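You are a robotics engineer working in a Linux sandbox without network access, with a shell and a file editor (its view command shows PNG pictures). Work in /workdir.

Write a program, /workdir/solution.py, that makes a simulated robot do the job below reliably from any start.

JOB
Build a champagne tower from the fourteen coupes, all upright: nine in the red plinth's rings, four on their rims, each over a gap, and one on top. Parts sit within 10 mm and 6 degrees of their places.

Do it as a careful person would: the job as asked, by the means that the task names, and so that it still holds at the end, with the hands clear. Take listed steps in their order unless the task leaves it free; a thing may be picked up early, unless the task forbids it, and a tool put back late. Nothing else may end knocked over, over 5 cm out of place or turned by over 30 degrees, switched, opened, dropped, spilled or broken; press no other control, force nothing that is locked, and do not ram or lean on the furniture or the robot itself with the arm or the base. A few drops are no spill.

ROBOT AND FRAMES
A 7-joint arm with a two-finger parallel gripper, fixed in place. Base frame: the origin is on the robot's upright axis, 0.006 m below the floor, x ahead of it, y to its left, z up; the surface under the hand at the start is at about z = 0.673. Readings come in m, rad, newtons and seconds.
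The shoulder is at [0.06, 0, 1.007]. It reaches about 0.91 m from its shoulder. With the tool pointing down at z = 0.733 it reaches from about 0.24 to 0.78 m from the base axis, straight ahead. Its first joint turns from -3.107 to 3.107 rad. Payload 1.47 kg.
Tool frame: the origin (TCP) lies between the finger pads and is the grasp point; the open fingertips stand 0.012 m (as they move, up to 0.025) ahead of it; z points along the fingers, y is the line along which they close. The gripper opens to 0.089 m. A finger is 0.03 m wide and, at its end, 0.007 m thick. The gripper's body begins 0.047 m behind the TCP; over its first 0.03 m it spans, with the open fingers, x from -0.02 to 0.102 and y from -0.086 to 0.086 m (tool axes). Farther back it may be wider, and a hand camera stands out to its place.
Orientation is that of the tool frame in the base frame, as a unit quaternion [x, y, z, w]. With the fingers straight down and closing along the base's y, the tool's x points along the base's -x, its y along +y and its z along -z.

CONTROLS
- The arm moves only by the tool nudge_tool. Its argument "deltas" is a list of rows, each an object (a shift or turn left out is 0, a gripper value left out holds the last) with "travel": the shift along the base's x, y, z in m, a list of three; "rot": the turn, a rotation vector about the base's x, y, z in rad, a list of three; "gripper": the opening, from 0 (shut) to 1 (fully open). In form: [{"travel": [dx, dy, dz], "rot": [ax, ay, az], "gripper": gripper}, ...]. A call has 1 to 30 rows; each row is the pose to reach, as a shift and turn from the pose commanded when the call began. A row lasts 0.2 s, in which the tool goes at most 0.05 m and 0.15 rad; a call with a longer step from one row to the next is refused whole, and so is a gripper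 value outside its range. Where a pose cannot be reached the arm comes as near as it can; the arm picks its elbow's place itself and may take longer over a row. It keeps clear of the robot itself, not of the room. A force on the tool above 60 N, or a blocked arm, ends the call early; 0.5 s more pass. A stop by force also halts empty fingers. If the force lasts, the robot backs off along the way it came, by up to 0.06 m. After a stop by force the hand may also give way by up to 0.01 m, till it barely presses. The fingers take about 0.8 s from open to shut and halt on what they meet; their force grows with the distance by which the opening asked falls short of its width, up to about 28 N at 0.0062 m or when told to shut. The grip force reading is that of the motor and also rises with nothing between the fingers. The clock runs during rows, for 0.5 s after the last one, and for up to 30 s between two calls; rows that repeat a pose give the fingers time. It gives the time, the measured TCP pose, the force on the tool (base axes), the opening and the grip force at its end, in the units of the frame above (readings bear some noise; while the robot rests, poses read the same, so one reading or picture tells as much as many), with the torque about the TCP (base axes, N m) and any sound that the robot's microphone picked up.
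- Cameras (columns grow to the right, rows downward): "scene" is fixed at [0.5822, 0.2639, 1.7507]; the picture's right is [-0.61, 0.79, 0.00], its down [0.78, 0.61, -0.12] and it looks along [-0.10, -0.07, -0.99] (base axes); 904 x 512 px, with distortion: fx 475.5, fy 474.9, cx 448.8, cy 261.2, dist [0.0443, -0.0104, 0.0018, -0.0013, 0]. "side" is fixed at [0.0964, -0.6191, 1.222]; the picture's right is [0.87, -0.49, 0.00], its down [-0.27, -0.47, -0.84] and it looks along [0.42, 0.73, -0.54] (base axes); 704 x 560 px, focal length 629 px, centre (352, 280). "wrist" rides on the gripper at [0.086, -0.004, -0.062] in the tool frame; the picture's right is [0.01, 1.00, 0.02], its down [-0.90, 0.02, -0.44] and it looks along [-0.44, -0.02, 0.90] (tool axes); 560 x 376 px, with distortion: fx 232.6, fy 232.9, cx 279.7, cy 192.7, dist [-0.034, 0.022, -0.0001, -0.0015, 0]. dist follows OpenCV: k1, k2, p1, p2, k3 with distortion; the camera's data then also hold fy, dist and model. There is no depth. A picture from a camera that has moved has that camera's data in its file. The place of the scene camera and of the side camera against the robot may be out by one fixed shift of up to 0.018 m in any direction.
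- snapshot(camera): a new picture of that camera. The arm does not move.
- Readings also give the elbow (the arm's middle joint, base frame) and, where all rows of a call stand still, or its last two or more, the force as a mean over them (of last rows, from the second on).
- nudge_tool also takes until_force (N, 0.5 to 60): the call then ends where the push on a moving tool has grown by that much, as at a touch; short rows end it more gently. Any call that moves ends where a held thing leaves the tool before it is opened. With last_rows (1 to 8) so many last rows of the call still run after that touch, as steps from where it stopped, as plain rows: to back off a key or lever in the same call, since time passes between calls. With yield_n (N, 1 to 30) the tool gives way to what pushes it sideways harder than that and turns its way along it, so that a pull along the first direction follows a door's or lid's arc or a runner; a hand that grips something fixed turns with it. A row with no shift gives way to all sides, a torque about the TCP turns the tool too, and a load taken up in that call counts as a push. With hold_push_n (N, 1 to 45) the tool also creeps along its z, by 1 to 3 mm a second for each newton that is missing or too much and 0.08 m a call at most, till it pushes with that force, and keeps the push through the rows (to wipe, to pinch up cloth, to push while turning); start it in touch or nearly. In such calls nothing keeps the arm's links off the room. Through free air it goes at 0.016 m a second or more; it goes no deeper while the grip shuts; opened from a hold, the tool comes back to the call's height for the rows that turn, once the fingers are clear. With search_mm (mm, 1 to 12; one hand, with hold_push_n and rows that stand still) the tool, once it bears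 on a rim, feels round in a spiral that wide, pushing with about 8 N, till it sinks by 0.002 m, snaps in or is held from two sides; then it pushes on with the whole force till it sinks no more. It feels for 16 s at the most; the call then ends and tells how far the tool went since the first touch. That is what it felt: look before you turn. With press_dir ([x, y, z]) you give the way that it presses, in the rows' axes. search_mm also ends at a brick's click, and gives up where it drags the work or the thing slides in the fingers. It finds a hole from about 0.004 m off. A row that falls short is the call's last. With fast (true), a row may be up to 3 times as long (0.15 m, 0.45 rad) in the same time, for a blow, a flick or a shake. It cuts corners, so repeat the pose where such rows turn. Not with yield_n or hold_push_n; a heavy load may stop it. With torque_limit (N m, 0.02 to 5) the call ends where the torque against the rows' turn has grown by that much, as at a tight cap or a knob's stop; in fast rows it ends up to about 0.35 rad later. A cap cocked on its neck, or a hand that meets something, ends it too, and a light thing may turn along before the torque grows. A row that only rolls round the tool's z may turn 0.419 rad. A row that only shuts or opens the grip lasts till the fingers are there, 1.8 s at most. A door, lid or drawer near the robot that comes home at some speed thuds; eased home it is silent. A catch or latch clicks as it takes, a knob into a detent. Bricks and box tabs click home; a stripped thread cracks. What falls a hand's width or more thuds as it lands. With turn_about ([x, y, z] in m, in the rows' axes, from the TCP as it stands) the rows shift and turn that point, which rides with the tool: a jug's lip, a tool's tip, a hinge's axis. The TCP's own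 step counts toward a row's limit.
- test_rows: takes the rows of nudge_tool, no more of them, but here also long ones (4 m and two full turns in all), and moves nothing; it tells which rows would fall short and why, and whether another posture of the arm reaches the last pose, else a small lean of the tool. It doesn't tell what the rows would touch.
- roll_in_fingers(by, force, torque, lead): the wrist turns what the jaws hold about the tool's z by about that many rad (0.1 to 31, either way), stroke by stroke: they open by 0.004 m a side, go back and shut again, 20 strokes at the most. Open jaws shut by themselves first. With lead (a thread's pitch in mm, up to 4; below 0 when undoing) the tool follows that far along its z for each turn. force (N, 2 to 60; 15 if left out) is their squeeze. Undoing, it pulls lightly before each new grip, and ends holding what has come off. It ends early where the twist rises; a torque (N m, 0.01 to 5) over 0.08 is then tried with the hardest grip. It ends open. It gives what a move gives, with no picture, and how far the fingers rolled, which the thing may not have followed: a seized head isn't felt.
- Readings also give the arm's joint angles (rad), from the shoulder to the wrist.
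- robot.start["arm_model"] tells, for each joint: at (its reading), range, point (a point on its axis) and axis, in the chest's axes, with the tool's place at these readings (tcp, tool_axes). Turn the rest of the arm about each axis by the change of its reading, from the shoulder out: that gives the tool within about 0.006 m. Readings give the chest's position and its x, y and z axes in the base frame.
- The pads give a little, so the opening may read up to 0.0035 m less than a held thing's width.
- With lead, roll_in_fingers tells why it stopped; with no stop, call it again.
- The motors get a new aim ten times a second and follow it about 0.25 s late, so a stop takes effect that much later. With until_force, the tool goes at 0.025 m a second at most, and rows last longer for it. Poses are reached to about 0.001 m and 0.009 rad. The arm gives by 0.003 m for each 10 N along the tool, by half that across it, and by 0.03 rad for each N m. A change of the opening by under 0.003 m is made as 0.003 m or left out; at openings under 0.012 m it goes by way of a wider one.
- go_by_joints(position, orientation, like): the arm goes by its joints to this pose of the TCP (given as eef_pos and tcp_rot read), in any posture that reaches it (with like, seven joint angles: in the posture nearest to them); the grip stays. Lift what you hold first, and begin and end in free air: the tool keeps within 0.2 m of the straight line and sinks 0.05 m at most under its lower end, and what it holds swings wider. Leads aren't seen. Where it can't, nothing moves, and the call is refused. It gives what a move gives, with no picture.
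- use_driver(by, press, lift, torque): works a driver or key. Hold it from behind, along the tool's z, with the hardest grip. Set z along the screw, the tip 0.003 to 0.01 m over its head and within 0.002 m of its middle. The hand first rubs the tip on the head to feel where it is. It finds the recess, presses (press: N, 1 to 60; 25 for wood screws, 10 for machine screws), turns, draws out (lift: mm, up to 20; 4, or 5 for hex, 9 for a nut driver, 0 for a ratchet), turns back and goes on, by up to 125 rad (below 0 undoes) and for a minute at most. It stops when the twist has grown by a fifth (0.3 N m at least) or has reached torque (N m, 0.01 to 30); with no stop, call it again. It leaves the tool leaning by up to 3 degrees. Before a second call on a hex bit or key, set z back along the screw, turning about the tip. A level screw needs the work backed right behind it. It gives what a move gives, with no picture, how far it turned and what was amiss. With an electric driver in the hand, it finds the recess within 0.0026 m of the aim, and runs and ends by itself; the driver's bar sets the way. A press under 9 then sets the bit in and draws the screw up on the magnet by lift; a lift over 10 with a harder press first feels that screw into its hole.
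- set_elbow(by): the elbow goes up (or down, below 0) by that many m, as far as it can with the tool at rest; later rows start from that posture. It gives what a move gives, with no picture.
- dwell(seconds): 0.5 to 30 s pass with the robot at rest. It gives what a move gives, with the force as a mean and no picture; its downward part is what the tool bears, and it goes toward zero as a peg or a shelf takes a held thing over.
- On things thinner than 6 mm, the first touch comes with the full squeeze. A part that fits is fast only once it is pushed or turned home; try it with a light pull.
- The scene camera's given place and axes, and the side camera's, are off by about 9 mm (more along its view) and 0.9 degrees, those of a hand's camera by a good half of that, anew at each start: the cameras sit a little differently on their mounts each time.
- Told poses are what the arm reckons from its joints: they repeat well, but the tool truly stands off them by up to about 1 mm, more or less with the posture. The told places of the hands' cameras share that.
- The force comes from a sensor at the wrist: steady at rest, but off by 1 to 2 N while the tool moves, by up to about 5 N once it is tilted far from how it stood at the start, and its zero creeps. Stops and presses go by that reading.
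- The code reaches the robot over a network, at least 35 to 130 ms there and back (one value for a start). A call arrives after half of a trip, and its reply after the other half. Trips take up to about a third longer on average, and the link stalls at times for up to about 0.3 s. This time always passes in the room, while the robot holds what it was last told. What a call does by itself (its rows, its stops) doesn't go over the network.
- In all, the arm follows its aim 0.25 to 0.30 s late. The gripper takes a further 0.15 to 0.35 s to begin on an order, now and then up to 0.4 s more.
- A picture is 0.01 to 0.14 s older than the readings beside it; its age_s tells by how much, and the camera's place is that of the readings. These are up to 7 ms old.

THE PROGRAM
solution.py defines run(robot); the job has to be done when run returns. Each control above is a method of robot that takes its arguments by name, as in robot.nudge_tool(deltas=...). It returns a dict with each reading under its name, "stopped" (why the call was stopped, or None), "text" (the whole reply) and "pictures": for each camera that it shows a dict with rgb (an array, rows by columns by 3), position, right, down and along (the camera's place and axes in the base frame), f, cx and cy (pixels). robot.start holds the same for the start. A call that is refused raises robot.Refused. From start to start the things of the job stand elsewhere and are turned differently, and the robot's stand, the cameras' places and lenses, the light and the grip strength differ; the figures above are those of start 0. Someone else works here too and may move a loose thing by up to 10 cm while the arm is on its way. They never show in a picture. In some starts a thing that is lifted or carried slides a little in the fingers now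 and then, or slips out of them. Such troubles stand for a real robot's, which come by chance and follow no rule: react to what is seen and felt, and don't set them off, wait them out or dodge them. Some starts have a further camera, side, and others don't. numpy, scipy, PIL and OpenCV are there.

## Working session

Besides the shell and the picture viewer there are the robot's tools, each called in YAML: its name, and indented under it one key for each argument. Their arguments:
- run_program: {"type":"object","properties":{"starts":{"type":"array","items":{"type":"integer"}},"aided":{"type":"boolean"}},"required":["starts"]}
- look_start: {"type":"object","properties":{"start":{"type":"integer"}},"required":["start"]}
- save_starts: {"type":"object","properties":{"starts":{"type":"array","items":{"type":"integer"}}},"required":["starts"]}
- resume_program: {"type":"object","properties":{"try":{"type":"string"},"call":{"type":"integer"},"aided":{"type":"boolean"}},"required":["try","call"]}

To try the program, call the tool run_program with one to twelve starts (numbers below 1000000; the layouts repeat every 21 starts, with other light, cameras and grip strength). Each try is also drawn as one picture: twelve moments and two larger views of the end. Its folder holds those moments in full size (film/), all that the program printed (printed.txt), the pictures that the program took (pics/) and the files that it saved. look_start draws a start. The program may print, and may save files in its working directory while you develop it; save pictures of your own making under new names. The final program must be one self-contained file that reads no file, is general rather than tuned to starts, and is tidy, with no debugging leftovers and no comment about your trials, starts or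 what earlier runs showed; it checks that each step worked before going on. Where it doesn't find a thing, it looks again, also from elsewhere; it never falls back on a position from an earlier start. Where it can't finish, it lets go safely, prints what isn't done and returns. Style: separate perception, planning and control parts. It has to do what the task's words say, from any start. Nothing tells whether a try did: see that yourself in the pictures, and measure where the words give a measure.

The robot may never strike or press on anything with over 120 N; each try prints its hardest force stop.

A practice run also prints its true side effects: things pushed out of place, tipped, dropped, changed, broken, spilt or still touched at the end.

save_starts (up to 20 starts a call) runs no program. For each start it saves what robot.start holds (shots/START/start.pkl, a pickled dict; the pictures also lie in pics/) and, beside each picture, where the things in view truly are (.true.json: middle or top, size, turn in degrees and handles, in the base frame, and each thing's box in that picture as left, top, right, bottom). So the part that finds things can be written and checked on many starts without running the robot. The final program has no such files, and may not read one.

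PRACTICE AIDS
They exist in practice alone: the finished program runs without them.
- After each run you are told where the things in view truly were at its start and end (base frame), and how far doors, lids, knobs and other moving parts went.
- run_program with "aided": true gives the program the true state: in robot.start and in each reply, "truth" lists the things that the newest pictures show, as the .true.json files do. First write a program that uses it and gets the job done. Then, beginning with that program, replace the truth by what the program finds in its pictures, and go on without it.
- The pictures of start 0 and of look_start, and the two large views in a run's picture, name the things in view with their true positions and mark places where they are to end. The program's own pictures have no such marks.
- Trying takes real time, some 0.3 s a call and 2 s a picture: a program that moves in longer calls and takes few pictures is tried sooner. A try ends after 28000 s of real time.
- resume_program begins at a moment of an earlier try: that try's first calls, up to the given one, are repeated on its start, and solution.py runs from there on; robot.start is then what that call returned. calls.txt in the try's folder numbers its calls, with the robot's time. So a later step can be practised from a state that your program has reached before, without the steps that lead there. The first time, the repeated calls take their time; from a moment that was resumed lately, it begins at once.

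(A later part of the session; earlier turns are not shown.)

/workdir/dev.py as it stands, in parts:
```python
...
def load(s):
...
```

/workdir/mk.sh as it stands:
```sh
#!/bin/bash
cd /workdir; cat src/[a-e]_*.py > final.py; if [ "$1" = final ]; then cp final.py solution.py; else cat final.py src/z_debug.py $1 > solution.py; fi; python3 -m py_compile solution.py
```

```bash
cd /workdir && cat src/e_task.py src/z_debug.py; ls runs | tail -20
```

```text
# ---------------------------------------------------------------------- task

SEEN = 0.24   # the least edge support at which a coupe counts as seen

# Viewpoints: the hand's twist and the leans to try (degrees), and the camera's distance.
PLINTH_VIEWS = [(135, (0,), 0.42), (100, (-15, 0), 0.30), (60, (0, 15), 0.29), (45, (35, 20), 0.42),
                (0, (0, 15), 0.30), (0, (45, 35), 0.34), (-45, (35, 20), 0.30), (-70, (0, 15), 0.44),
                (-100, (-15, 0), 0.40), (-135, (0,), 0.29)]
SPARE_PLINTH_VIEWS = [(twist, (-10, 0, 15), distance) for distance in (0.5, 0.35) for twist in (-120, -80, 80, 120)]


@dataclass(frozen=True, eq=False)
class Load:
    """The coupe in the fingers, in the tool frame: the middle of its rim, its axis
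    and the pinched point. With it: where it stood, and how it was taken."""
    rim: np.ndarray
    axis: np.ndarray
    pinch: np.ndarray
    origin: np.ndarray
    taken: Approach

    def balls(self, shape):
        across = unit(np.cross(self.axis, [0, 1, 0]))
        spokes = turn(np.outer(np.arange(8) * np.pi / 4, self.axis)) @ across
        points = np.vstack([self.rim - depth * shape.height * self.axis + width * shape.radius * spokes
                            for depth, width in ((0.2, 1.05), (1.0, 0.9))])
        return np.column_stack([points, np.zeros(len(points))])

    def upright_at(self, rim, axes):
        """The tool's pose, as near these axes as can be, that holds it upright with its rim there."""
        axis = axes @ self.axis
        axes = Rotation.align_vectors([UP], [axis])[0].as_matrix() @ axes
        return Pose(rim - axes @ self.rim, axes)


class Builder:
    def __init__(self, robot):
        self.robot, self.arm = robot, Arm(robot)
        self.camera = HandCamera(self.arm)
        self.plinth, self.shape = None, Shape(0.08, 0.1)
        self.planner = Planner(self.arm.kinematics, self.shape, self.arm.pose.place[2] - 0.1)
        self.loose = []    # rims of the coupes that are still to be used
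        self.tower = {}    # slot -> rim, as seen after the coupe was let go
        self.load = None

    # Moving and looking

    def standing(self, but=None):
        return [rim for rim in self.loose + list(self.tower.values()) if rim is not but]

    def travel(self, goal):
        load = self.load.balls(self.shape) if self.load else np.zeros((0, 4))
        route = self.planner.route(self.arm.aim, goal, load, self.standing())
        if route is None:
            raise Setback("there is no free way")
        if np.linalg.norm(route[0].place - self.arm.aim.place) > 0.002:
            self.arm.move(route[0])
        self.arm.swing(route[1])
        if np.linalg.norm(route[1].place - goal.place) > 0.002:
            self.arm.move(goal)
        else:
            self.arm.rest()

    def view_of(self, target, twist, leans, distance):
        """A view of the target from that viewpoint, or None where the arm can't stand there."""
        pose = self.planner.viewpoint(self.camera.mount, target, twist, leans, distance, self.standing())
        if pose is None:
            return None
        try:
            self.travel(pose)
        except Setback as reason:
            print(f"Leaving out a view: {reason}.")
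            return None
        return self.camera.look()

    # Finding the plinth and the coupes

    def plinth_guesses(self):
        """Where to look for the plinth: at what is red in the first pictures, then all over the table."""
        z = self.arm.pose.place[2] - 0.29
        pictures = self.robot.start["pictures"]
        views = [View(pictures[name]) for name in ("scene", "wrist", "side") if name in pictures]
        patches = [(view, red_patch(view)) for view in views]
        return ([view.on_level(pixel, z)[0] for view, pixel in patches if pixel is not None]
                + [at_height(self.arm.kinematics.shoulder + 0.48 * level(b), z) for b in (0.4, 1.0, -0.2, -0.8)])

    def first_sighting(self, guesses, side):
        for guess, twist in product(guesses, (120, 70)):
            for _ in range(2):
                view = self.view_of(guess, side * twist, (0, 15, 30), 0.45)
                pixel = red_patch(view) if view else None
                if pixel is None:
                    break
                sighting = find_rings(view)
                if sighting:
                    return sighting
                guess = view.on_level(pixel, guess[2])[0]
        raise Setback("the plinth is nowhere to be seen")

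    def locate_plinth(self):
        """Finds the plinth and calibrates the camera on its rings; gives the views it took."""
        side = np.sign(self.arm.kinematics.twist(self.arm.pose))
        sightings = [self.first_sighting(self.plinth_guesses(), side)]
        views, plinth, misfit = [sightings[0].view], sightings[0].plinth, np.inf
        for number, (twist, leans, distance) in enumerate(PLINTH_VIEWS + SPARE_PLINTH_VIEWS):
            ranges = [np.linalg.norm(s.view.pose.place - plinth.centre) for s in sightings]
            if number >= len(PLINTH_VIEWS) and len(sightings) >= 7 and np.ptp(ranges) > 0.09:
                break
            view = self.view_of(plinth.centre, side * twist, leans, distance)
            views += [view] if view else []
            sighting = view and find_rings(view)
            if sighting:
                sightings.append(sighting)
                plinth, self.camera.error, misfit = calibrate(sightings)
                if len(sightings) >= 3 and misfit < 0.5:
                    self.planner.floor = plinth.centre[2] + 0.11
        if len(sightings) < 4 or misfit > 0.5:
            raise Setback("the views of the plinth do not agree")
        self.plinth = plinth
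        return [view.correct(self.camera.error) for view in views]

    def rim_places(self, centre, reach):
        """Where the rim of a loose coupe can be, on the table or on the plinth."""
        rims = at_height(centre, self.plinth.centre[2] + self.shape.height) + square(reach, 0.004)
        rims = rims[(apart(rims, centre) < reach) & (apart(rims, self.arm.kinematics.shoulder) < 1.0)]
        for rim in self.tower.values():
            rims = rims[apart(rims, rim) > 1.8 * self.shape.radius]
        rims[self.plinth.distance(rims) > 0, 2] -= self.shape.plinth_height
        return rims

    def count_in(self, views, centre, reach):
        """Replaces what is known of this area by what the views show; tells whether all coupes are known."""
        kept = [rim for rim in self.loose if apart(rim, centre) > reach - 0.01]
        rims = self.rim_places(centre, reach)
        for rim in kept:
            rims = rims[apart(rims, rim) > self.shape.radius]
        wanted = COUPES - len(self.tower) - len(kept) - bool(self.load)
        found = [rim for rim, support in find_standing(views, self.shape, rims, wanted + 4) if support > SEEN]
        self.loose = kept + found
        return len(found) == wanted

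    def survey(self, views=()):
        """Looks over the whole table, from more places while coupes are missing."""
        views, arm = list(views), self.arm.kinematics
        for radius, bearings in ((0.52, (-45, -20, 20, 45)), (0.68, (-50, -25, 0, 25, 50)), (0.36, (-60, -30, 0, 30, 60))):
            side = np.sign(arm.twist(self.arm.pose))
            for way, bearing in product((side, -side), bearings):
                target = arm.shoulder + radius * level(arm.bearing(self.plinth.centre) + way * np.radians(bearing))
                view = self.view_of(at_height(target, self.plinth.centre[2]), way * 90, (0, 15), 0.43)
                views += [view] if view else []
            if self.count_in(views, self.plinth.centre, 0.85):
                return

    def look_again(self, spot):
        """Finds the coupes round a spot where something has changed."""
        target = at_height(spot, self.plinth.centre[2] + 0.03)
        side = np.sign(self.arm.kinematics.twist(self.arm.pose))
        views = [self.view_of(target, side * twist, leans, 0.36)
                 for twist, leans in ((110, (0, -15)), (40, (0, 25, 50)), (0, (0, 50, 65)), (-40, (0, 25, 50)))]
        if not self.count_in([view for view in views if view], spot, 0.16):
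            self.survey()

    def explore(self):
        views = self.locate_plinth()
        self.shape = measure_shape(views, self.plinth)
        rims_z = self.plinth.centre[2] - self.shape.plinth_height + self.shape.height
        self.planner = Planner(self.arm.kinematics, self.shape, rims_z)
        self.survey(views)
        self.arm.set_opening(PINCH_OPENING)

    # Handling one coupe

    def confirm(self, rim):
        """The coupe under the hand as it stands now; its surroundings have to be as they were."""
        view = self.camera.look()
        seen, support = fit_standing([view], self.shape, rim, 0.012)
        if support < SEEN or apart(seen, rim) > 0.006:
            raise Setback("a coupe is not where it was")
        around = self.rim_places(rim, 2 * self.shape.radius + 0.035)
        for known in self.standing():
            around = around[apart(around, known) > (1.9 * self.shape.radius if known is rim else 0.015)]
        if any(support > 1.3 * SEEN for _, support in find_standing([view], self.shape, around, 2)):
            raise Setback("another coupe has come to stand beside this one")
        return seen

    def take(self, rim, approach):
        pose = approach.grip.pose(rim, approach.heading, self.shape)
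        above = (HEADROOM + 0.16 * self.shape.height) * UP
        self.travel(pose.shifted(above))
        seen = self.confirm(rim)
        pose = pose.shifted(seen - rim)
        near = pose.shifted(above - 0.02 * UP)
        if self.arm.feel(Arm.line(self.arm.aim, near, 0.005) + Arm.line(near, pose, 0.004), 3.0):
            raise Setback("the fingers met something on their way down")
        self.arm.set_opening(0.0)
        if not self.arm.pinching:
            raise Setback("the fingers did not close on the bowl's wall")
        local = pose.inverse()
        middle = local.point(seen)
        self.load = Load(middle, local.axes @ UP, middle * [1, 0, 1], seen, approach)
        self.loose = [other for other in self.loose if other is not rim]
        self.arm.move(pose.shifted(0.015 * UP), 0.005)
        self.check_load()
        self.arm.move(pose.shifted(self.planner.over(rim, self.standing()) * UP), 0.02)

    def check_load(self):
        """Measures how the coupe sits in the fingers; gives the view."""
        for spread in ((0.0015, 0.06), (0.004, 0.18)):
            if not self.arm.pinching:
                raise Setback("the coupe has left the fingers")
            view = self.camera.look()
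            tool, load = self.camera.tool(view), self.load
            rim, axis, support = fit_held(view, self.shape, tool.point(load.rim), tool.axes @ load.axis,
                                          tool.point(load.pinch), spread)
            if support > 1.3 * SEEN:
                self.load = replace(load, rim=tool.inverse().point(rim), axis=axis @ tool.axes)
                return view
        raise Setback("the coupe can't be made out in the fingers")

    def carry(self, rim, approach):
        """Brings the coupe upright over a place; gives the view from there."""
        axes = hand_axes(approach.heading, approach.grip.lean)
        self.travel(self.load.upright_at(rim + self.planner.over(rim, self.standing()) * UP, axes))
        return self.check_load()

    def set_down(self, rim):
        """Lowers the coupe from over a place until its foot bears there."""
        pose = self.load.upright_at(rim, self.arm.aim.axes)
        if self.arm.aim.place[2] - pose.place[2] > 0.045:
            self.arm.move(pose.at_height(self.arm.aim.place[2] - 0.01))
            self.arm.move(pose.shifted(0.028 * UP), 0.015)
            self.check_load()
        for _ in range(4):
            pose = self.load.upright_at(rim, self.arm.aim.axes)
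            level_off, near = pose.at_height(self.arm.aim.place[2]), pose.shifted(0.004 * UP)
            way = Arm.line(self.arm.aim, level_off, 0.003) + Arm.line(level_off, near, 0.004)
            touched = self.arm.feel(way + Arm.line(near, pose.shifted(-0.008 * UP), 0.001), 1.8)
            self.check_load()
            held = self.arm.pose.point(self.load.rim)
            foot = held - self.shape.height * self.arm.pose.axes @ self.load.axis
            if touched and abs(held[2] - rim[2] + 0.002) < 0.006 and apart(foot, rim) < 0.002 and apart(foot, held) < 0.004:
                return
            self.arm.move(self.arm.aim.at_height(max(self.arm.aim.place[2], pose.place[2]) + 0.008), 0.004)
            self.check_load()
        raise Setback("the coupe would not sit down in its place")

    def let_go(self):
        self.arm.set_opening(PINCH_OPENING)
        self.load = None
        self.arm.move(self.arm.aim.shifted((HEADROOM + 0.16 * self.shape.height) * UP), 0.01)

    # Building

    def choose(self, target):
        """The most urgent coupe that can be brought to the target, with both approaches."""
        for rim in sorted(self.loose, key=lambda rim: -self.planner.urgency(rim, self.plinth)):
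            approaches = self.planner.transfer(rim, target, self.standing(but=rim))
            if approaches:
                return (rim, *approaches)
        raise Setback("no coupe can be brought to the next place")

    def fill(self, slot):
        target = slot.rim(self.plinth, self.shape)
        rim, take, leave = self.choose(target)
        self.take(rim, take)
        self.carry(target, leave)
        self.set_down(target)
        self.let_go()
        seen, support = fit_standing([self.camera.look()], self.shape, target, 0.012)
        if support < SEEN or apart(seen, target) > 0.004:
            raise Setback("the coupe is not seen in its place")
        self.tower[slot] = seen

    def free_hand(self):
        """Puts a held coupe back where it stood, and leaves the hand open over the rims."""
        if self.load and self.arm.pinching:
            origin = self.load.origin
            held = self.arm.pose.point(self.load.rim)
            self.arm.move(self.arm.aim.shifted(self.planner.over(held, self.standing()) * UP), 0.015)
            self.carry(origin, self.load.taken)
            self.set_down(origin)
        self.let_go()

    def build(self):
        self.explore()
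        setbacks = 0
        while len(self.tower) < COUPES:
            try:
                self.fill(self.planner.next_slot([s for s in SLOTS if s not in self.tower], self.plinth))
                setbacks = 0
            except Setback as reason:
                setbacks += 1
                if setbacks > 3:
                    raise
                print(f"Looking again: {reason}.")
                self.free_hand()
                self.look_again(self.arm.pose.place)


def run(robot):
    builder = Builder(robot)
    try:
        builder.build()
        print("The tower stands.")
    except (Setback, robot.Refused) as reason:
        builder.free_hand()
        print(f"Not done: {COUPES - len(builder.tower)} coupes are not in the tower; {reason}.")


# ---- development harness (not part of the final file)
import pickle, time, builtins, traceback
_out = open('out.txt', 'w'); _LOG = []; _S = {'truth': None, 't': 0, 'n': 0}
def _p(*a): builtins.print('%4d %6.1f' % (_S['n'], _S['t']), *a, file=_out, flush=True)
def print(*a): _p('PRINT', *a); builtins.print(*a)
def _mm(x): return np.round(np.asarray(x) * 1000, 1).tolist()
class _Robot:
    def __init__(s, r): s.r = r; s.start = r.start; s.Refused = r.Refused
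    def __getattr__(s, name):
        def call(**kw):
            _S['n'] += 1
            try: o = getattr(s.r, name)(**kw)
            except s.Refused as e: _p('REFUSED', name, e, kw if name != 'nudge_tool' else ''); raise
            if 'time' in o: _S['t'] = o['time']; _S['last'] = {k: o[k] for k in ('eef_pos', 'tcp_rot', 'opening')}
            if name == 'snapshot':
                _S['truth'] = o.get('truth'); pic = dict(o['pictures'][kw['camera']]); pic['rgb'] = cv2.imencode('.png', pic['rgb'])[1]
                _LOG.append(dict(n=_S['n'], pic=pic, truth=o.get('truth'), **_S.get('last', {})))
            elif 'time' in o and name != 'dwell':
                extra = {k: v for k, v in o.items() if k not in ('stopped', 'text', 'time', 'eef_pos', 'tcp_rot', 'ft_force', 'moment', 'opening', 'grip_force', 'joint angles', 'elbow', 'chest position', 'chest axes', 'truth', 'pictures', 'mean force') and 'joints allow' not in k}
                _p('  .', name[:5], kw.get('until_force', ''), o['eef_pos'], 'F', o['ft_force'], 'op', o['opening'], 'q', np.round(o['joint angles'], 1).tolist(), (o['stopped'] or '')[:90], 'EXTRA %s' % extra if extra else '')
            return o
        return call
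def _near(p):
    if not _S['truth']: return ''
    t = min((t for t in _S['truth'] if 'coupe' in t['name']), key=lambda t: np.linalg.norm(np.array(t['centre']) - p), default=None)
    return t and 'true-est %s tilt %s' % (_mm(np.array(t['centre']) - p), t['tilt'])
def _wrap(owner, name, after):
    f = owner[name] if isinstance(owner, dict) else getattr(owner, name)
    def g(*a, **k):
        r = f(*a, **k); after(r, *a, **k); return r
    if isinstance(owner, dict): owner[name] = g
    else: setattr(owner, name, g)
_wrap(globals(), 'calibrate', lambda r, s: _p('cal', len(s), _mm(r[0].centre), round(r[0].pitch, 4), _mm(r[1][:7]), round(r[2], 2)))
_wrap(globals(), 'measure_shape', lambda r, *a: _p('SHAPE', r))
_wrap(globals(), 'find_standing', lambda r, v, *a: _p('found', len(v), [round(float(s), 2) for _, s in r]))
_wrap(globals(), 'ring_support', lambda r, *a: _p('rings', np.round(r, 2)))
_wrap(globals(), 'fit_standing', lambda r, v, sh, rim, reach=0: reach > 0.01 and _p('stand', _mm(r[0] - rim), 'sup %.2f' % r[1], _near(r[0] - sh.height / 2 * UP)))
_wrap(globals(), 'fit_held', lambda r, v, sh, rim, ax, *a: _p('held moved', _mm(r[0] - rim), 'turned %.1f tilt %.1f sup %.2f' % (np.degrees(np.arccos(min(1, r[1] @ ax))), np.degrees(np.arccos(min(1, r[1][2]))), r[2]), _near(r[0] - sh.height / 2 * r[1])))
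_wrap(Builder, 'choose', lambda r, b, t, *a: _p('CHOOSE', len(b.tower), _mm(r[0]), '->', _mm(t), 'lean %.0f side %d' % (np.degrees(r[1].grip.lean), r[1].grip.side), 'tw', [round(np.degrees(wrap(x.heading - b.arm.kinematics.bearing(q)))) for x, q in zip(r[1:], (r[0], t))], 'cost %.2f %.2f' % (r[1].cost, r[2].cost)))
_wrap(Builder, '__init__', lambda r, b, *a: _S.update(b=b))
_run = run
def run(robot):
    t = time.time()
    try: _run(_Robot(robot))
    finally:
        b = _S['b']; _p('END real %.0f' % (time.time() - t))
        pickle.dump(dict(log=_LOG, error=b.camera.error, plinth=b.plinth and (b.plinth.centre, b.plinth.yaw, b.plinth.pitch), height=b.shape.height), open('log.pkl', 'wb'))
003_start0
004_start2
004_start8
005_start2
006_start1
006_start10
006_start15
006_start16
006_start18
006_start19
006_start2
006_start3
```

```bash
cd /workdir && ./mk.sh
```

```text
(no output)
```

run_program:
  starts: [0]
  aided: true

```text
start 0: the program ran to its end; ended at 623 s after 462 calls; force stops 0; side effects: none; picture: runs/007_start0/film.png
truly, at the start (base frame, m): red plinth middle [0.541, 0.144, 0.681], turned -68.0 degrees; champagne coupe middle [0.367, 0.434, 0.721], turned 71.0 degrees; champagne coupe middle [0.333, -0.001, 0.721], turned 6.0 degrees; champagne coupe middle [0.663, 0.522, 0.721], turned 85.0 degrees; champagne coupe middle [0.348, -0.276, 0.721], turned 10.0 degrees; champagne coupe middle [0.562, 0.392, 0.721], turned 117.0 degrees; champagne coupe middle [0.554, -0.035, 0.721], turned -92.0 degrees; champagne coupe middle [0.411, 0.567, 0.721], turned -172.0 degrees; champagne coupe middle [0.343, -0.139, 0.721], turned -160.0 degrees; champagne coupe middle [0.351, 0.294, 0.721], turned 108.0 degrees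; champagne coupe middle [0.442, -0.121, 0.721], turned 21.0 degrees; champagne coupe middle [0.696, 0.356, 0.721], turned 76.0 degrees; champagne coupe middle [0.765, -0.005, 0.721], turned 167.0 degrees; champagne coupe middle [0.537, 0.538, 0.721], turned 163.0 degrees; champagne coupe middle [0.468, -0.291, 0.721], turned -67.0 degrees
truly, at the end (base frame, m): red plinth middle [0.541, 0.144, 0.681], turned -68.0 degrees; champagne coupe middle [0.367, 0.434, 0.721], turned 71.0 degrees; champagne coupe middle [0.333, -0.001, 0.721], turned 6.0 degrees; champagne coupe middle [0.636, 0.104, 0.736], turned 64.0 degrees; champagne coupe middle [0.348, -0.276, 0.721], turned 10.0 degrees; champagne coupe middle [0.562, 0.392, 0.721], turned 117.0 degrees; champagne coupe middle [0.554, -0.035, 0.721], turned -92.0 degrees; champagne coupe middle [0.411, 0.567, 0.721], turned -172.0 degrees; champagne coupe middle [0.343, -0.139, 0.721], turned -160.0 degrees; champagne coupe middle [0.351, 0.294, 0.721], turned 108.0 degrees; champagne coupe middle [0.442, -0.121, 0.721], turned 21.0 degrees; champagne coupe middle [0.61, 0.171, 0.736], turned -30.0 degrees; champagne coupe middle [0.581, 0.242, 0.736], turned 25.0 degrees; champagne coupe middle [0.54, 0.144, 0.736], turned -72.0 degrees; champagne coupe middle [0.468, -0.291, 0.721], turned -67.0 degrees
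Looking again: the coupe is not seen in its place.
Looking again: the fingers did not close on the bowl's wall.
Looking again: the fingers did not close on the bowl's wall.
Looking again: the fingers did not close on the bowl's wall.
Not done: 9 coupes are not in the tower; another coupe has come to stand beside this one.
```

```bash
cd /workdir && grep -v '  \. ' runs/007_start0/out.txt | cut -c1-220 | head -120
```

```text
   6    5.4 cal 2 [539.7, 148.3, 691.0] 0.0721 [1.2, -0.5, -0.3, -4.8, 3.9, 0.9, 0.0] 0.05
   9    8.2 cal 3 [539.7, 144.4, 689.9] 0.0725 [-2.9, -0.9, -0.3, -7.7, 4.9, 0.7, -0.1] 0.06
  12   11.1 cal 4 [539.9, 144.2, 689.5] 0.0726 [-3.2, -0.6, -0.2, -7.6, 5.6, 0.7, 0.0] 0.06
  21   22.4 cal 5 [540.2, 144.3, 689.4] 0.0726 [-3.0, -1.1, -0.3, -9.0, 5.7, -0.1, 0.1] 0.06
  24   25.6 cal 6 [540.1, 144.3, 689.5] 0.0725 [-2.8, -1.0, 0.3, -8.6, 5.3, -0.7, 0.0] 0.06
  27   28.1 cal 7 [540.1, 144.2, 689.0] 0.0724 [-2.5, -1.0, 0.9, -8.5, 4.8, -0.6, -0.1] 0.08
  30   31.6 cal 8 [540.2, 144.2, 689.0] 0.0726 [-2.3, -1.2, 0.3, -9.3, 4.6, 0.8, -0.3] 0.09
  30   31.6 SHAPE Shape(pitch=np.float64(0.07256076573366674), height=np.float64(0.09500000000000001))
  54   65.5 found 18 [0.52, 0.52, 0.52, 0.51, 0.5, 0.5, 0.5, 0.49, 0.49, 0.49, 0.48, 0.47, 0.44, 0.43, 0.23, 0.23, 0.22, 0.21]
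  55   72.2 CHOOSE 0 [660.5, 522.3, 768.2] -> [636.9, 104.6, 784.0] lean 40 side -1 tw [0, 0] cost 0.69 0.35
  58   76.7 stand [2.1, -0.6, 0.0] sup 0.58 true-est [0.4, 0.3, 0.3] tilt 0
  58   76.7 found 1 [0.13, 0.1]
  62   84.1 held moved [-1.6, -0.9, -3.3] turned 0.5 tilt 0.3 sup 0.58 true-est [1.0, 0.6, 3.2] tilt 0
  66   90.3 held moved [-0.7, 0.2, -4.4] turned 3.8 tilt 4.1 sup 0.57 true-est [0.3, -0.1, -0.8] tilt 4
  69   93.8 held moved [0.1, 0.3, -0.5] turned 0.6 tilt 0.8 sup 0.59 true-est [0.8, -0.5, -0.1] tilt 1
  71   97.0 held moved [-0.5, -0.1, -2.0] turned 0.8 tilt 0.8 sup 0.66 true-est [0.1, 0.5, -0.6] tilt 1
  74  101.5 stand [-1.5, -0.6, 0.0] sup 0.65 true-est [0.6, 0.0, -0.5] tilt 0
  74  101.5 CHOOSE 1 [694.0, 355.9, 768.2] -> [608.3, 172.7, 784.0] lean 0 side 1 tw [90, 0] cost 0.52 0.00
  78  107.3 stand [1.5, 0.3, 0.0] sup 0.61 true-est [0.5, -0.2, 0.3] tilt 0
  78  107.3 found 1 [0.11, 0.11]
  82  113.8 held moved [-0.0, -0.1, -1.4] turned 3.1 tilt 2.9 sup 0.62 true-est [0.7, -0.7, -0.3] tilt 3
  86  120.1 held moved [0.3, -0.1, -0.1] turned 1.1 tilt 1.1 sup 0.52 true-est [0.0, -0.5, -0.5] tilt 0
  89  123.5 held moved [-0.2, -0.1, -0.5] turned 0.9 tilt 1.0 sup 0.54 true-est [-0.1, 0.0, -0.5] tilt 1
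  91  127.2 held moved [0.7, 0.7, 0.7] turned 0.4 tilt 0.3 sup 0.57 true-est [-1.0, -1.1, -1.5] tilt 0
  94  130.9 stand [0.0, 0.0, 0.0] sup 0.56 true-est [-0.3, -0.7, -0.5] tilt 0
  94  130.9 CHOOSE 2 [765.1, -4.4, 768.2] -> [579.8, 240.8, 784.0] lean 0 side 1 tw [80, 0] cost 0.31 0.00
  97  134.8 stand [0.3, -0.3, 0.0] sup 0.58 true-est [-0.4, -0.3, 0.3] tilt 0
  97  134.8 found 1 [0.11, 0.1]
 101  141.2 held moved [0.1, 0.2, -1.1] turned 2.9 tilt 3.0 sup 0.63 true-est [-0.1, -1.4, -0.1] tilt 3
 105  147.2 held moved [-0.8, -1.9, -3.6] turned 2.3 tilt 2.2 sup 0.52 true-est [0.7, 1.0, 1.7] tilt 2
 108  150.6 held moved [-0.2, 0.5, -0.1] turned 0.5 tilt 0.7 sup 0.55 true-est [1.1, 1.0, 1.2] tilt 1
 110  154.8 held moved [0.1, 0.2, 0.3] turned 0.1 tilt 0.3 sup 0.56 true-est [0.9, 1.0, 0.6] tilt 0
 113  158.5 stand [3.0, 2.1, 0.0] sup 0.17 true-est [-14.8, -0.9, 44.5] tilt 3
 113  158.5 PRINT Looking again: the coupe is not seen in its place.
 127  174.8 found 4 [0.53, 0.44, 0.28, 0.25, 0.2, 0.06]
 151  202.6 found 8 [0.54, 0.53, 0.52, 0.51, 0.5, 0.5, 0.49, 0.49, 0.49, 0.48, 0.43, 0.43, 0.28, 0.27, 0.26, 0.23]
 151  202.6 found 8 [0.54, 0.53, 0.52, 0.51, 0.5, 0.5, 0.49, 0.49, 0.49, 0.48, 0.43, 0.43, 0.28, 0.27, 0.26, 0.23]
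 181  240.8 found 18 [0.53, 0.51, 0.49, 0.49, 0.49, 0.48, 0.48, 0.47, 0.47, 0.47, 0.46, 0.45, 0.27, 0.26, 0.24, 0.24]
 181  240.8 CHOOSE 2 [588.8, 236.5, 784.0] -> [579.8, 240.8, 784.0] lean 0 side 1 tw [0, 0] cost 0.00 0.00
 184  248.2 stand [0.9, -0.9, 0.0] sup 0.49 true-est [0.3, 0.4, 0.5] tilt 1
 184  248.2 found 1 [0.23, 0.21]
 188  255.6 held moved [0.9, 0.7, -1.5] turned 3.0 tilt 2.7 sup 0.55 true-est [0.8, 0.1, -0.2] tilt 2
 192  260.0 held moved [-1.1, -1.5, -2.5] turned 0.6 tilt 0.4 sup 0.50 true-est [1.3, 0.9, 2.3] tilt 1
 195  263.4 held moved [0.7, 0.6, 1.4] turned 0.2 tilt 0.4 sup 0.51 true-est [0.7, 0.9, -0.3] tilt 0
 197  267.4 held moved [0.3, 0.7, 0.4] turned 0.5 tilt 0.8 sup 0.55 true-est [0.6, -0.3, -0.5] tilt 0
 200  271.0 stand [0.3, 1.2, 0.0] sup 0.55 true-est [0.9, -0.0, -0.5] tilt 0
 200  271.0 CHOOSE 3 [535.0, 538.3, 768.2] -> [568.7, 76.0, 784.0] lean 0 side -1 tw [-90, 10] cost 0.43 0.48
 203  274.9 stand [0.9, -0.6, 0.0] sup 0.59 true-est [1.1, 0.3, 0.3] tilt 0
 203  274.9 found 1 [0.09, 0.09]
 207  281.3 held moved [-0.9, -0.6, -1.0] turned 2.1 tilt 2.3 sup 0.66 true-est [0.9, 0.3, 0.1] tilt 2
 211  287.7 held moved [-0.8, 0.3, -2.0] turned 0.8 tilt 1.2 sup 0.53 true-est [1.2, 0.2, 1.3] tilt 1
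 214  291.1 held moved [-0.1, 0.1, -0.2] turned 0.0 tilt 0.3 sup 0.50 true-est [1.5, 0.1, 1.1] tilt 1
 216  295.2 held moved [0.9, -0.2, 1.4] turned 0.4 tilt 0.4 sup 0.49 true-est [0.8, -0.3, 0.4] tilt 1
 219  298.8 stand [1.5, -1.5, 0.0] sup 0.43 true-est [-0.2, 0.5, -0.5] tilt 0
 219  298.8 CHOOSE 4 [567.6, 77.4, 784.0] -> [540.2, 144.2, 784.0] lean 0 side 1 tw [20, 80] cost 0.36 0.06
 222  302.0 stand [2.4, -2.7, 0.0] sup 0.52 true-est [-0.0, 0.3, -0.5] tilt 0
 222  302.0 found 1 [0.31, 0.23]
 226  309.3 held moved [-0.2, -2.0, -3.9] turned 3.6 tilt 3.5 sup 0.49 true-est [0.4, 1.4, 1.9] tilt 3
 230  314.9 held moved [-1.2, 1.0, 1.7] turned 0.3 tilt 0.5 sup 0.54 true-est [0.3, -0.5, 0.1] tilt 0
 233  318.4 held moved [0.7, -0.9, -1.8] turned 0.3 tilt 0.3 sup 0.53 true-est [-1.2, 0.8, 1.5] tilt 1
 235  322.6 held moved [-1.1, 1.2, 2.2] turned 0.4 tilt 0.2 sup 0.55 true-est [1.0, -1.2, -1.1] tilt 0
 238  326.2 stand [-0.9, 0.3, 0.0] sup 0.52 true-est [0.7, -0.5, -0.5] tilt 0
 238  326.2 CHOOSE 5 [512.2, 211.3, 784.0] -> [511.7, 212.3, 784.0] lean 0 side 1 tw [0, 0] cost 0.00 0.00
 241  330.0 stand [1.5, 0.9, 0.0] sup 0.25 true-est [26.3, -68.2, -0.5] tilt 0
 241  330.0 found 1 [0.24, 0.12]
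 243  334.9 PRINT Looking again: the fingers did not close on the bowl's wall.
 257  351.6 found 4 [0.22, 0.19]
 281  379.4 found 8 [0.53, 0.52, 0.51, 0.49, 0.49, 0.49, 0.49, 0.49, 0.47, 0.42, 0.25, 0.25, 0.23]
 281  379.4 found 8 [0.53, 0.52, 0.51, 0.49, 0.49, 0.49, 0.49, 0.49, 0.47, 0.42, 0.25, 0.25, 0.23]
 311  417.6 found 18 [0.53, 0.5, 0.49, 0.49, 0.48, 0.48, 0.48, 0.47, 0.46, 0.45, 0.26, 0.24, 0.24]
 311  417.6 CHOOSE 5 [512.2, 211.3, 784.0] -> [511.7, 212.3, 784.0] lean 0 side 1 tw [0, 0] cost 0.00 0.00
 314  425.7 stand [2.1, 0.9, 0.0] sup 0.26 true-est [25.7, -68.2, -0.5] tilt 0
 314  425.7 found 1 [0.25, 0.13]
 316  430.4 PRINT Looking again: the fingers did not close on the bowl's wall.
 330  447.4 found 4 [0.22, 0.19, 0.14]
 354  476.4 found 8 [0.54, 0.53, 0.52, 0.5, 0.5, 0.5, 0.5, 0.49, 0.48, 0.42, 0.25, 0.25, 0.24]
 354  476.4 found 8 [0.54, 0.53, 0.52, 0.5, 0.5, 0.5, 0.5, 0.49, 0.48, 0.42, 0.25, 0.25, 0.24]
 384  515.2 found 18 [0.53, 0.51, 0.49, 0.49, 0.48, 0.48, 0.48, 0.48, 0.47, 0.46, 0.26, 0.24, 0.24]
 384  515.2 CHOOSE 5 [511.9, 211.3, 784.0] -> [511.7, 212.3, 784.0] lean 0 side 1 tw [0, 0] cost 0.00 0.00
 387  523.4 stand [2.1, 1.2, 0.0] sup 0.26 true-est [67.0, 29.5, -0.5] tilt 0
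 387  523.4 found 1 [0.25, 0.13]
 389  528.3 PRINT Looking again: the fingers did not close on the bowl's wall.
 403  545.7 found 4 [0.22, 0.19, 0.14]
 427  572.7 found 8 [0.54, 0.53, 0.52, 0.5, 0.5, 0.49, 0.49, 0.48, 0.48, 0.43, 0.26, 0.26, 0.23]
 427  572.7 found 8 [0.54, 0.53, 0.52, 0.5, 0.5, 0.49, 0.49, 0.48, 0.48, 0.43, 0.26, 0.26, 0.23]
 457  610.8 found 18 [0.52, 0.5, 0.49, 0.49, 0.48, 0.48, 0.48, 0.48, 0.46, 0.46, 0.26, 0.24, 0.24]
 457  610.8 CHOOSE 5 [512.5, 211.0, 784.0] -> [511.7, 212.3, 784.0] lean 0 side 1 tw [0, 0] cost 0.00 0.00
 460  619.3 stand [1.2, 1.5, 0.0] sup 0.25 true-est [26.3, -68.5, -0.5] tilt 0
 460  619.3 found 1 [0.33, 0.25]
 462  623.2 PRINT Not done: 9 coupes are not in the tower; another coupe has come to stand beside this one.
 462  623.2 END real 499
```

View /workdir/runs/007_start0/film.png

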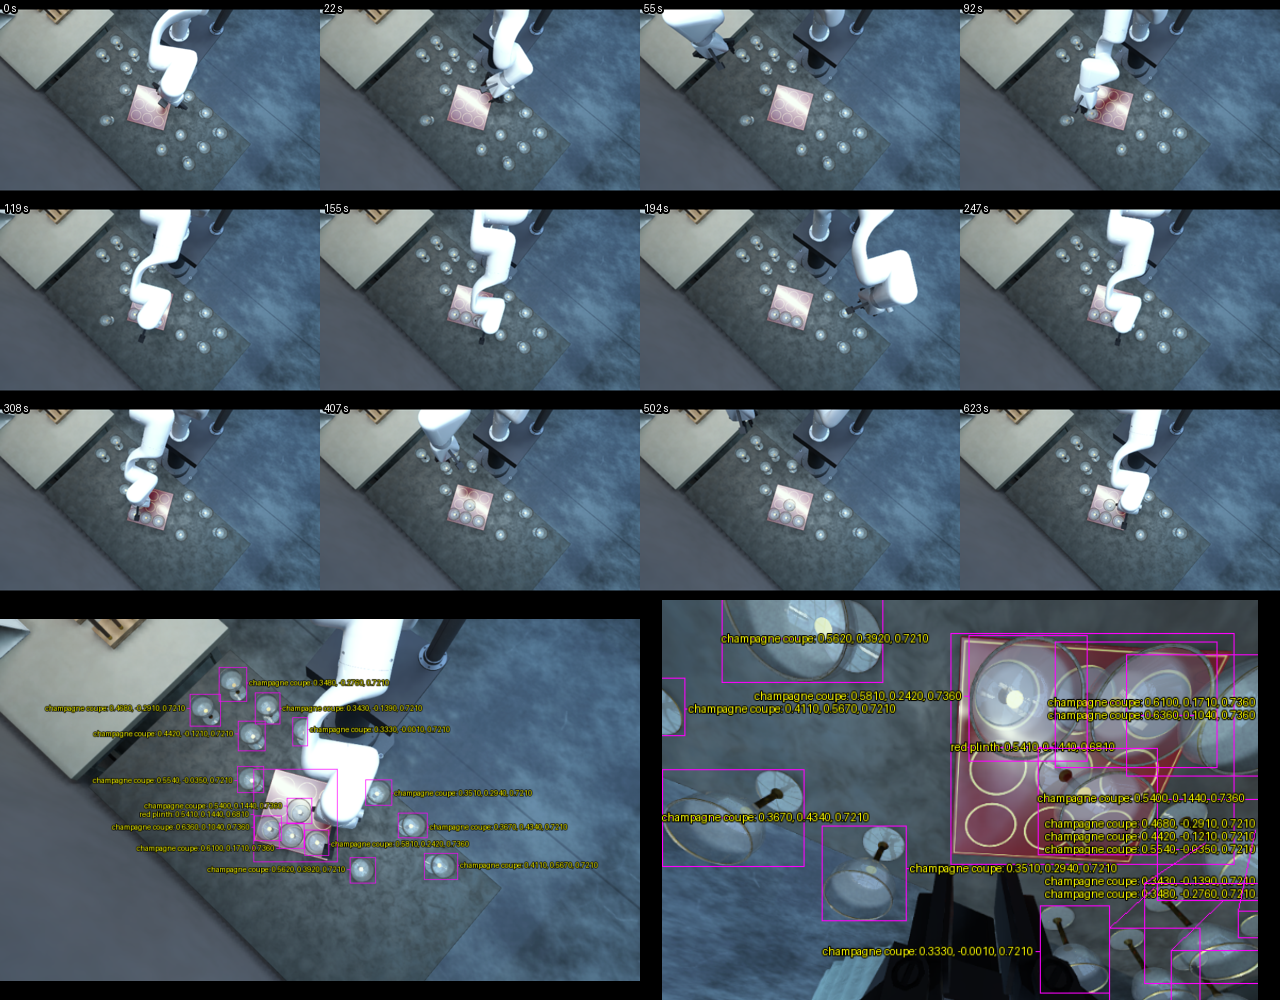

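```bash
cd /workdir && awk '$1>=55 && $1<=114' runs/007_start0/out.txt | cut -c1-220; cat > exp/pic.py <<'E'
import sys, pickle, cv2, numpy as np
d = pickle.load(open(sys.argv[1] + '/log.pkl', 'rb'))
ns = [int(a) for a in sys.argv[2:]]
ims = []
for e in d['log']:
    if e['n'] in ns:
        im = cv2.imdecode(e['pic']['rgb'], 1)[..., ::-1].copy()
        cv2.putText(im, str(e['n']), (5, 20), 0, 0.7, (0, 255, 255), 2); ims.append(im)
w = 2 if len(ims) <= 4 else 3
while len(ims) % w: ims.append(ims[0] * 0)
out = np.vstack([np.hstack(ims[i:i + w]) for i in range(0, len(ims), w)])
if w == 2: out = cv2.resize(out, None, fx=1.4, fy=1.4, interpolation=cv2.INTER_CUBIC)
cv2.imwrite('/tmp/v.png', out)
E
python3 exp/pic.py runs/007_start0 108 110 113 94
```

```text
  55   72.2   . nudge  [0.2617, 0.4962, 1.0323] F [0.0, 0.3, -0.6] op 0.0204 q [1.2, 0.2, 0.0, 1.6, -0.0, 1.3, -1.5]  
  55   72.2 CHOOSE 0 [660.5, 522.3, 768.2] -> [636.9, 104.6, 784.0] lean 40 side -1 tw [0, 0] cost 0.69 0.35
  56   75.6   . go_by  [0.676, 0.4949, 0.8258] F [-1.2, 0.5, 0.1] op 0.0204 q [0.7, 0.9, 0.0, 1.4, 0.1, 0.1, -0.1]  
  58   76.7 stand [2.1, -0.6, 0.0] sup 0.58 true-est [0.4, 0.3, 0.3] tilt 0
  58   76.7 found 1 [0.13, 0.1]
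  59   80.7   . nudge 3.0 [0.6783, 0.4933, 0.7802] F [-0.4, 0.6, 0.3] op 0.0204 q [0.7, 1.0, 0.0, 1.3, 0.1, 0.1, -0.2]  
  60   82.4   . nudge  [0.6784, 0.4933, 0.7804] F [-0.4, 0.4, 0.2] op 0.0063 q [0.7, 1.0, 0.0, 1.3, 0.1, 0.1, -0.2]  
  61   84.1   . nudge  [0.6781, 0.4933, 0.795] F [-0.6, 0.5, -0.8] op 0.0063 q [0.7, 1.0, 0.0, 1.3, 0.1, 0.1, -0.2]  
  62   84.1 held moved [-1.6, -0.9, -3.3] turned 0.5 tilt 0.3 sup 0.58 true-est [1.0, 0.6, 3.2] tilt 0
  63   86.4   . nudge  [0.6784, 0.4931, 0.9053] F [-0.7, 0.1, -0.8] op 0.0044 q [0.7, 0.8, -0.0, 1.4, 0.1, 0.3, -0.1]  
  64   89.2   . go_by  [0.6375, 0.0723, 0.9091] F [-0.9, 0.5, -1.0] op 0.0036 q [0.1, 0.2, 0.1, 2.3, 0.5, -0.1, -0.5]  
  66   90.3 held moved [-0.7, 0.2, -4.4] turned 3.8 tilt 4.1 sup 0.57 true-est [0.3, -0.1, -0.8] tilt 4
  67   91.8   . nudge  [0.6384, 0.0703, 0.8989] F [-0.7, 0.1, -1.2] op 0.0036 q [-0.1, 0.2, 0.4, 2.3, 0.8, -0.0, -0.8]  
  68   93.8   . nudge  [0.6394, 0.0708, 0.8302] F [-0.4, 0.4, -0.5] op 0.0036 q [-0.4, 0.5, 0.7, 2.3, 0.8, -0.3, -0.9]  
  69   93.8 held moved [0.1, 0.3, -0.5] turned 0.6 tilt 0.8 sup 0.59 true-est [0.8, -0.5, -0.1] tilt 1
  70   97.0   . nudge 1.8 [0.639, 0.0706, 0.8051] F [-0.7, -0.1, 0.8] op 0.0027 q [-0.5, 0.6, 0.8, 2.3, 0.7, -0.4, -0.9] stopped in row 11: the force on the tool changed by as much as was asked; the commanded po EXTRA {'
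  71   97.0 held moved [-0.5, -0.1, -2.0] turned 0.8 tilt 0.8 sup 0.66 true-est [0.1, 0.5, -0.6] tilt 1
  72   98.8   . nudge  [0.639, 0.0706, 0.8052] F [-0.8, 0.2, 0.8] op 0.0199 q [-0.5, 0.6, 0.8, 2.3, 0.7, -0.4, -0.9]  
  73  101.5   . nudge  [0.6391, 0.0708, 0.8499] F [-0.7, 0.1, 0.4] op 0.0199 q [-0.4, 0.4, 0.7, 2.3, 0.8, -0.2, -0.9]  
  74  101.5 stand [-1.5, -0.6, 0.0] sup 0.65 true-est [0.6, 0.0, -0.5] tilt 0
  74  101.5 CHOOSE 1 [694.0, 355.9, 768.2] -> [608.3, 172.7, 784.0] lean 0 side 1 tw [90, 0] cost 0.52 0.00
  75  103.0   . nudge  [0.6389, 0.0706, 0.8847] F [-0.5, 0.7, 0.4] op 0.0199 q [-0.3, 0.3, 0.5, 2.3, 0.8, -0.1, -0.8]  
  76  105.7   . go_by  [0.6657, 0.3402, 0.8844] F [0.4, 0.3, -1.0] op 0.0199 q [0.5, 0.9, 0.0, 0.9, -0.0, 1.3, -1.6]  
  77  107.3   . nudge  [0.6659, 0.3403, 0.8249] F [-0.3, 0.1, -0.2] op 0.0199 q [0.5, 1.0, 0.0, 1.0, -0.0, 1.2, -1.6]  
  78  107.3 stand [1.5, 0.3, 0.0] sup 0.61 true-est [0.5, -0.2, 0.3] tilt 0
  78  107.3 found 1 [0.11, 0.11]
  79  110.5   . nudge 3.0 [0.6677, 0.34, 0.7789] F [0.1, 0.1, -0.5] op 0.0199 q [0.5, 1.0, 0.0, 1.0, -0.0, 1.1, -1.6]  
  80  112.2   . nudge  [0.6682, 0.3404, 0.7813] F [0.1, 0.1, 2.2] op 0.0071 q [0.5, 1.0, 0.0, 1.0, -0.0, 1.1, -1.6]  
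  81  113.8   . nudge  [0.6677, 0.3403, 0.7947] F [0.3, 0.7, -1.7] op 0.0067 q [0.5, 1.0, 0.0, 1.0, -0.0, 1.1, -1.6]  
  82  113.8 held moved [-0.0, -0.1, -1.4] turned 3.1 tilt 2.9 sup 0.62 true-est [0.7, -0.7, -0.3] tilt 3
  83  116.2   . nudge  [0.6679, 0.3405, 0.9045] F [-0.3, 0.4, -1.4] op 0.0067 q [0.5, 1.0, 0.1, 0.8, -0.1, 1.4, -1.6]  
  84  119.0   . go_by  [0.5988, 0.2034, 0.9198] F [0.0, 0.7, -1.1] op 0.0067 q [0.4, 0.4, -0.0, 1.6, -0.1, 1.1, 0.1]  
  86  120.1 held moved [0.3, -0.1, -0.1] turned 1.1 tilt 1.1 sup 0.52 true-est [0.0, -0.5, -0.5] tilt 0
  87  121.5   . nudge  [0.5975, 0.204, 0.9103] F [-0.4, 0.5, -1.3] op 0.0067 q [0.4, 0.4, -0.0, 1.7, -0.1, 1.1, 0.1]  
  88  123.5   . nudge  [0.5985, 0.2035, 0.8225] F [-0.4, 0.5, -1.2] op 0.0067 q [0.4, 0.5, -0.0, 1.8, -0.1, 0.8, 0.1]  
  89  123.5 held moved [-0.2, -0.1, -0.5] turned 0.9 tilt 1.0 sup 0.54 true-est [-0.1, 0.0, -0.5] tilt 1
  90  127.2   . nudge 1.8 [0.5988, 0.2038, 0.7956] F [-0.2, 0.6, 0.0] op 0.0067 q [0.4, 0.6, -0.0, 1.8, -0.1, 0.8, 0.1] stopped in row 14: the force on the tool changed by as much as was asked; the commanded po EXTRA {'s
  91  127.2 held moved [0.7, 0.7, 0.7] turned 0.4 tilt 0.3 sup 0.57 true-est [-1.0, -1.1, -1.5] tilt 0
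  92  129.0   . nudge  [0.5988, 0.2038, 0.7956] F [0.0, 0.3, 0.2] op 0.0199 q [0.4, 0.6, -0.0, 1.8, -0.1, 0.8, 0.1]  
  93  130.9   . nudge  [0.5984, 0.2038, 0.8412] F [-0.1, 0.4, -0.6] op 0.0199 q [0.4, 0.5, -0.0, 1.7, -0.1, 0.9, 0.1]  
  94  130.9 stand [0.0, 0.0, 0.0] sup 0.56 true-est [-0.3, -0.7, -0.5] tilt 0
  94  130.9 CHOOSE 2 [765.1, -4.4, 768.2] -> [579.8, 240.8, 784.0] lean 0 side 1 tw [80, 0] cost 0.31 0.00
  95  133.6   . go_by  [0.7338, 0.0014, 0.8247] F [-0.3, 0.2, -0.7] op 0.0199 q [-0.0, 0.9, 0.0, 1.2, -0.0, 1.1, -1.4]  
  97  134.8 stand [0.3, -0.3, 0.0] sup 0.58 true-est [-0.4, -0.3, 0.3] tilt 0
  97  134.8 found 1 [0.11, 0.1]
  98  138.0   . nudge 3.0 [0.7344, 0.001, 0.7799] F [0.2, 0.8, -0.5] op 0.0199 q [-0.0, 0.9, 0.0, 1.2, -0.0, 1.0, -1.4]  
  99  139.5   . nudge  [0.7351, 0.0008, 0.7809] F [0.2, 0.8, 2.1] op 0.0067 q [-0.0, 0.9, 0.0, 1.2, -0.0, 1.0, -1.4]  
 100  141.2   . nudge  [0.734, 0.0018, 0.7942] F [-0.3, 0.5, -1.5] op 0.0067 q [-0.0, 0.9, 0.0, 1.2, -0.0, 1.0, -1.4]  
 101  141.2 held moved [0.1, 0.2, -1.1] turned 2.9 tilt 3.0 sup 0.63 true-est [-0.1, -1.4, -0.1] tilt 3
 102  143.5   . nudge  [0.7339, 0.0006, 0.9042] F [-0.1, 0.4, -1.4] op 0.0067 q [-0.0, 0.8, 0.0, 1.0, -0.0, 1.3, -1.4]  
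 103  146.0   . go_by  [0.5656, 0.2709, 0.9197] F [0.2, 0.3, -1.4] op 0.0063 q [0.5, 0.4, -0.0, 1.7, -0.0, 1.1, 0.1]  
 105  147.2 held moved [-0.8, -1.9, -3.6] turned 2.3 tilt 2.2 sup 0.52 true-est [0.7, 1.0, 1.7] tilt 2
 106  148.5   . nudge  [0.5675, 0.2725, 0.9099] F [0.0, 0.4, -1.7] op 0.0063 q [0.6, 0.4, -0.0, 1.6, -0.1, 1.1, 0.1]  
 107  150.6   . nudge  [0.5666, 0.2728, 0.8256] F [-0.4, 0.5, -1.4] op 0.0063 q [0.5, 0.5, 0.0, 1.7, -0.1, 0.9, 0.2]  
 108  150.6 held moved [-0.2, 0.5, -0.1] turned 0.5 tilt 0.7 sup 0.55 true-est [1.1, 1.0, 1.2] tilt 1
 109  154.8   . nudge 1.8 [0.567, 0.2728, 0.7965] F [-0.4, 0.2, 0.3] op 0.0063 q [0.5, 0.6, 0.0, 1.7, -0.1, 0.8, 0.1] stopped in row 16: the force on the tool changed by as much as was asked; the commanded po EXTRA {'sto
 110  154.8 held moved [0.1, 0.2, 0.3] turned 0.1 tilt 0.3 sup 0.56 true-est [0.9, 1.0, 0.6] tilt 0
 111  156.6   . nudge  [0.5671, 0.2729, 0.7966] F [0.3, 0.4, 0.2] op 0.0199 q [0.5, 0.6, 0.0, 1.7, -0.1, 0.8, 0.1]  
 112  158.5   . nudge  [0.5673, 0.272, 0.8409] F [0.3, 0.1, -1.6] op 0.0199 q [0.5, 0.5, 0.0, 1.7, -0.1, 0.9, 0.1]  
 113  158.5 stand [3.0, 2.1, 0.0] sup 0.17 true-est [-14.8, -0.9, 44.5] tilt 3
 113  158.5 PRINT Looking again: the coupe is not seen in its place.
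 114  159.7   . nudge  [0.5673, 0.272, 0.8407] F [0.1, 0.1, -1.2] op 0.0199 q [0.5, 0.5, 0.0, 1.7, -0.1, 0.9, 0.1]  
```

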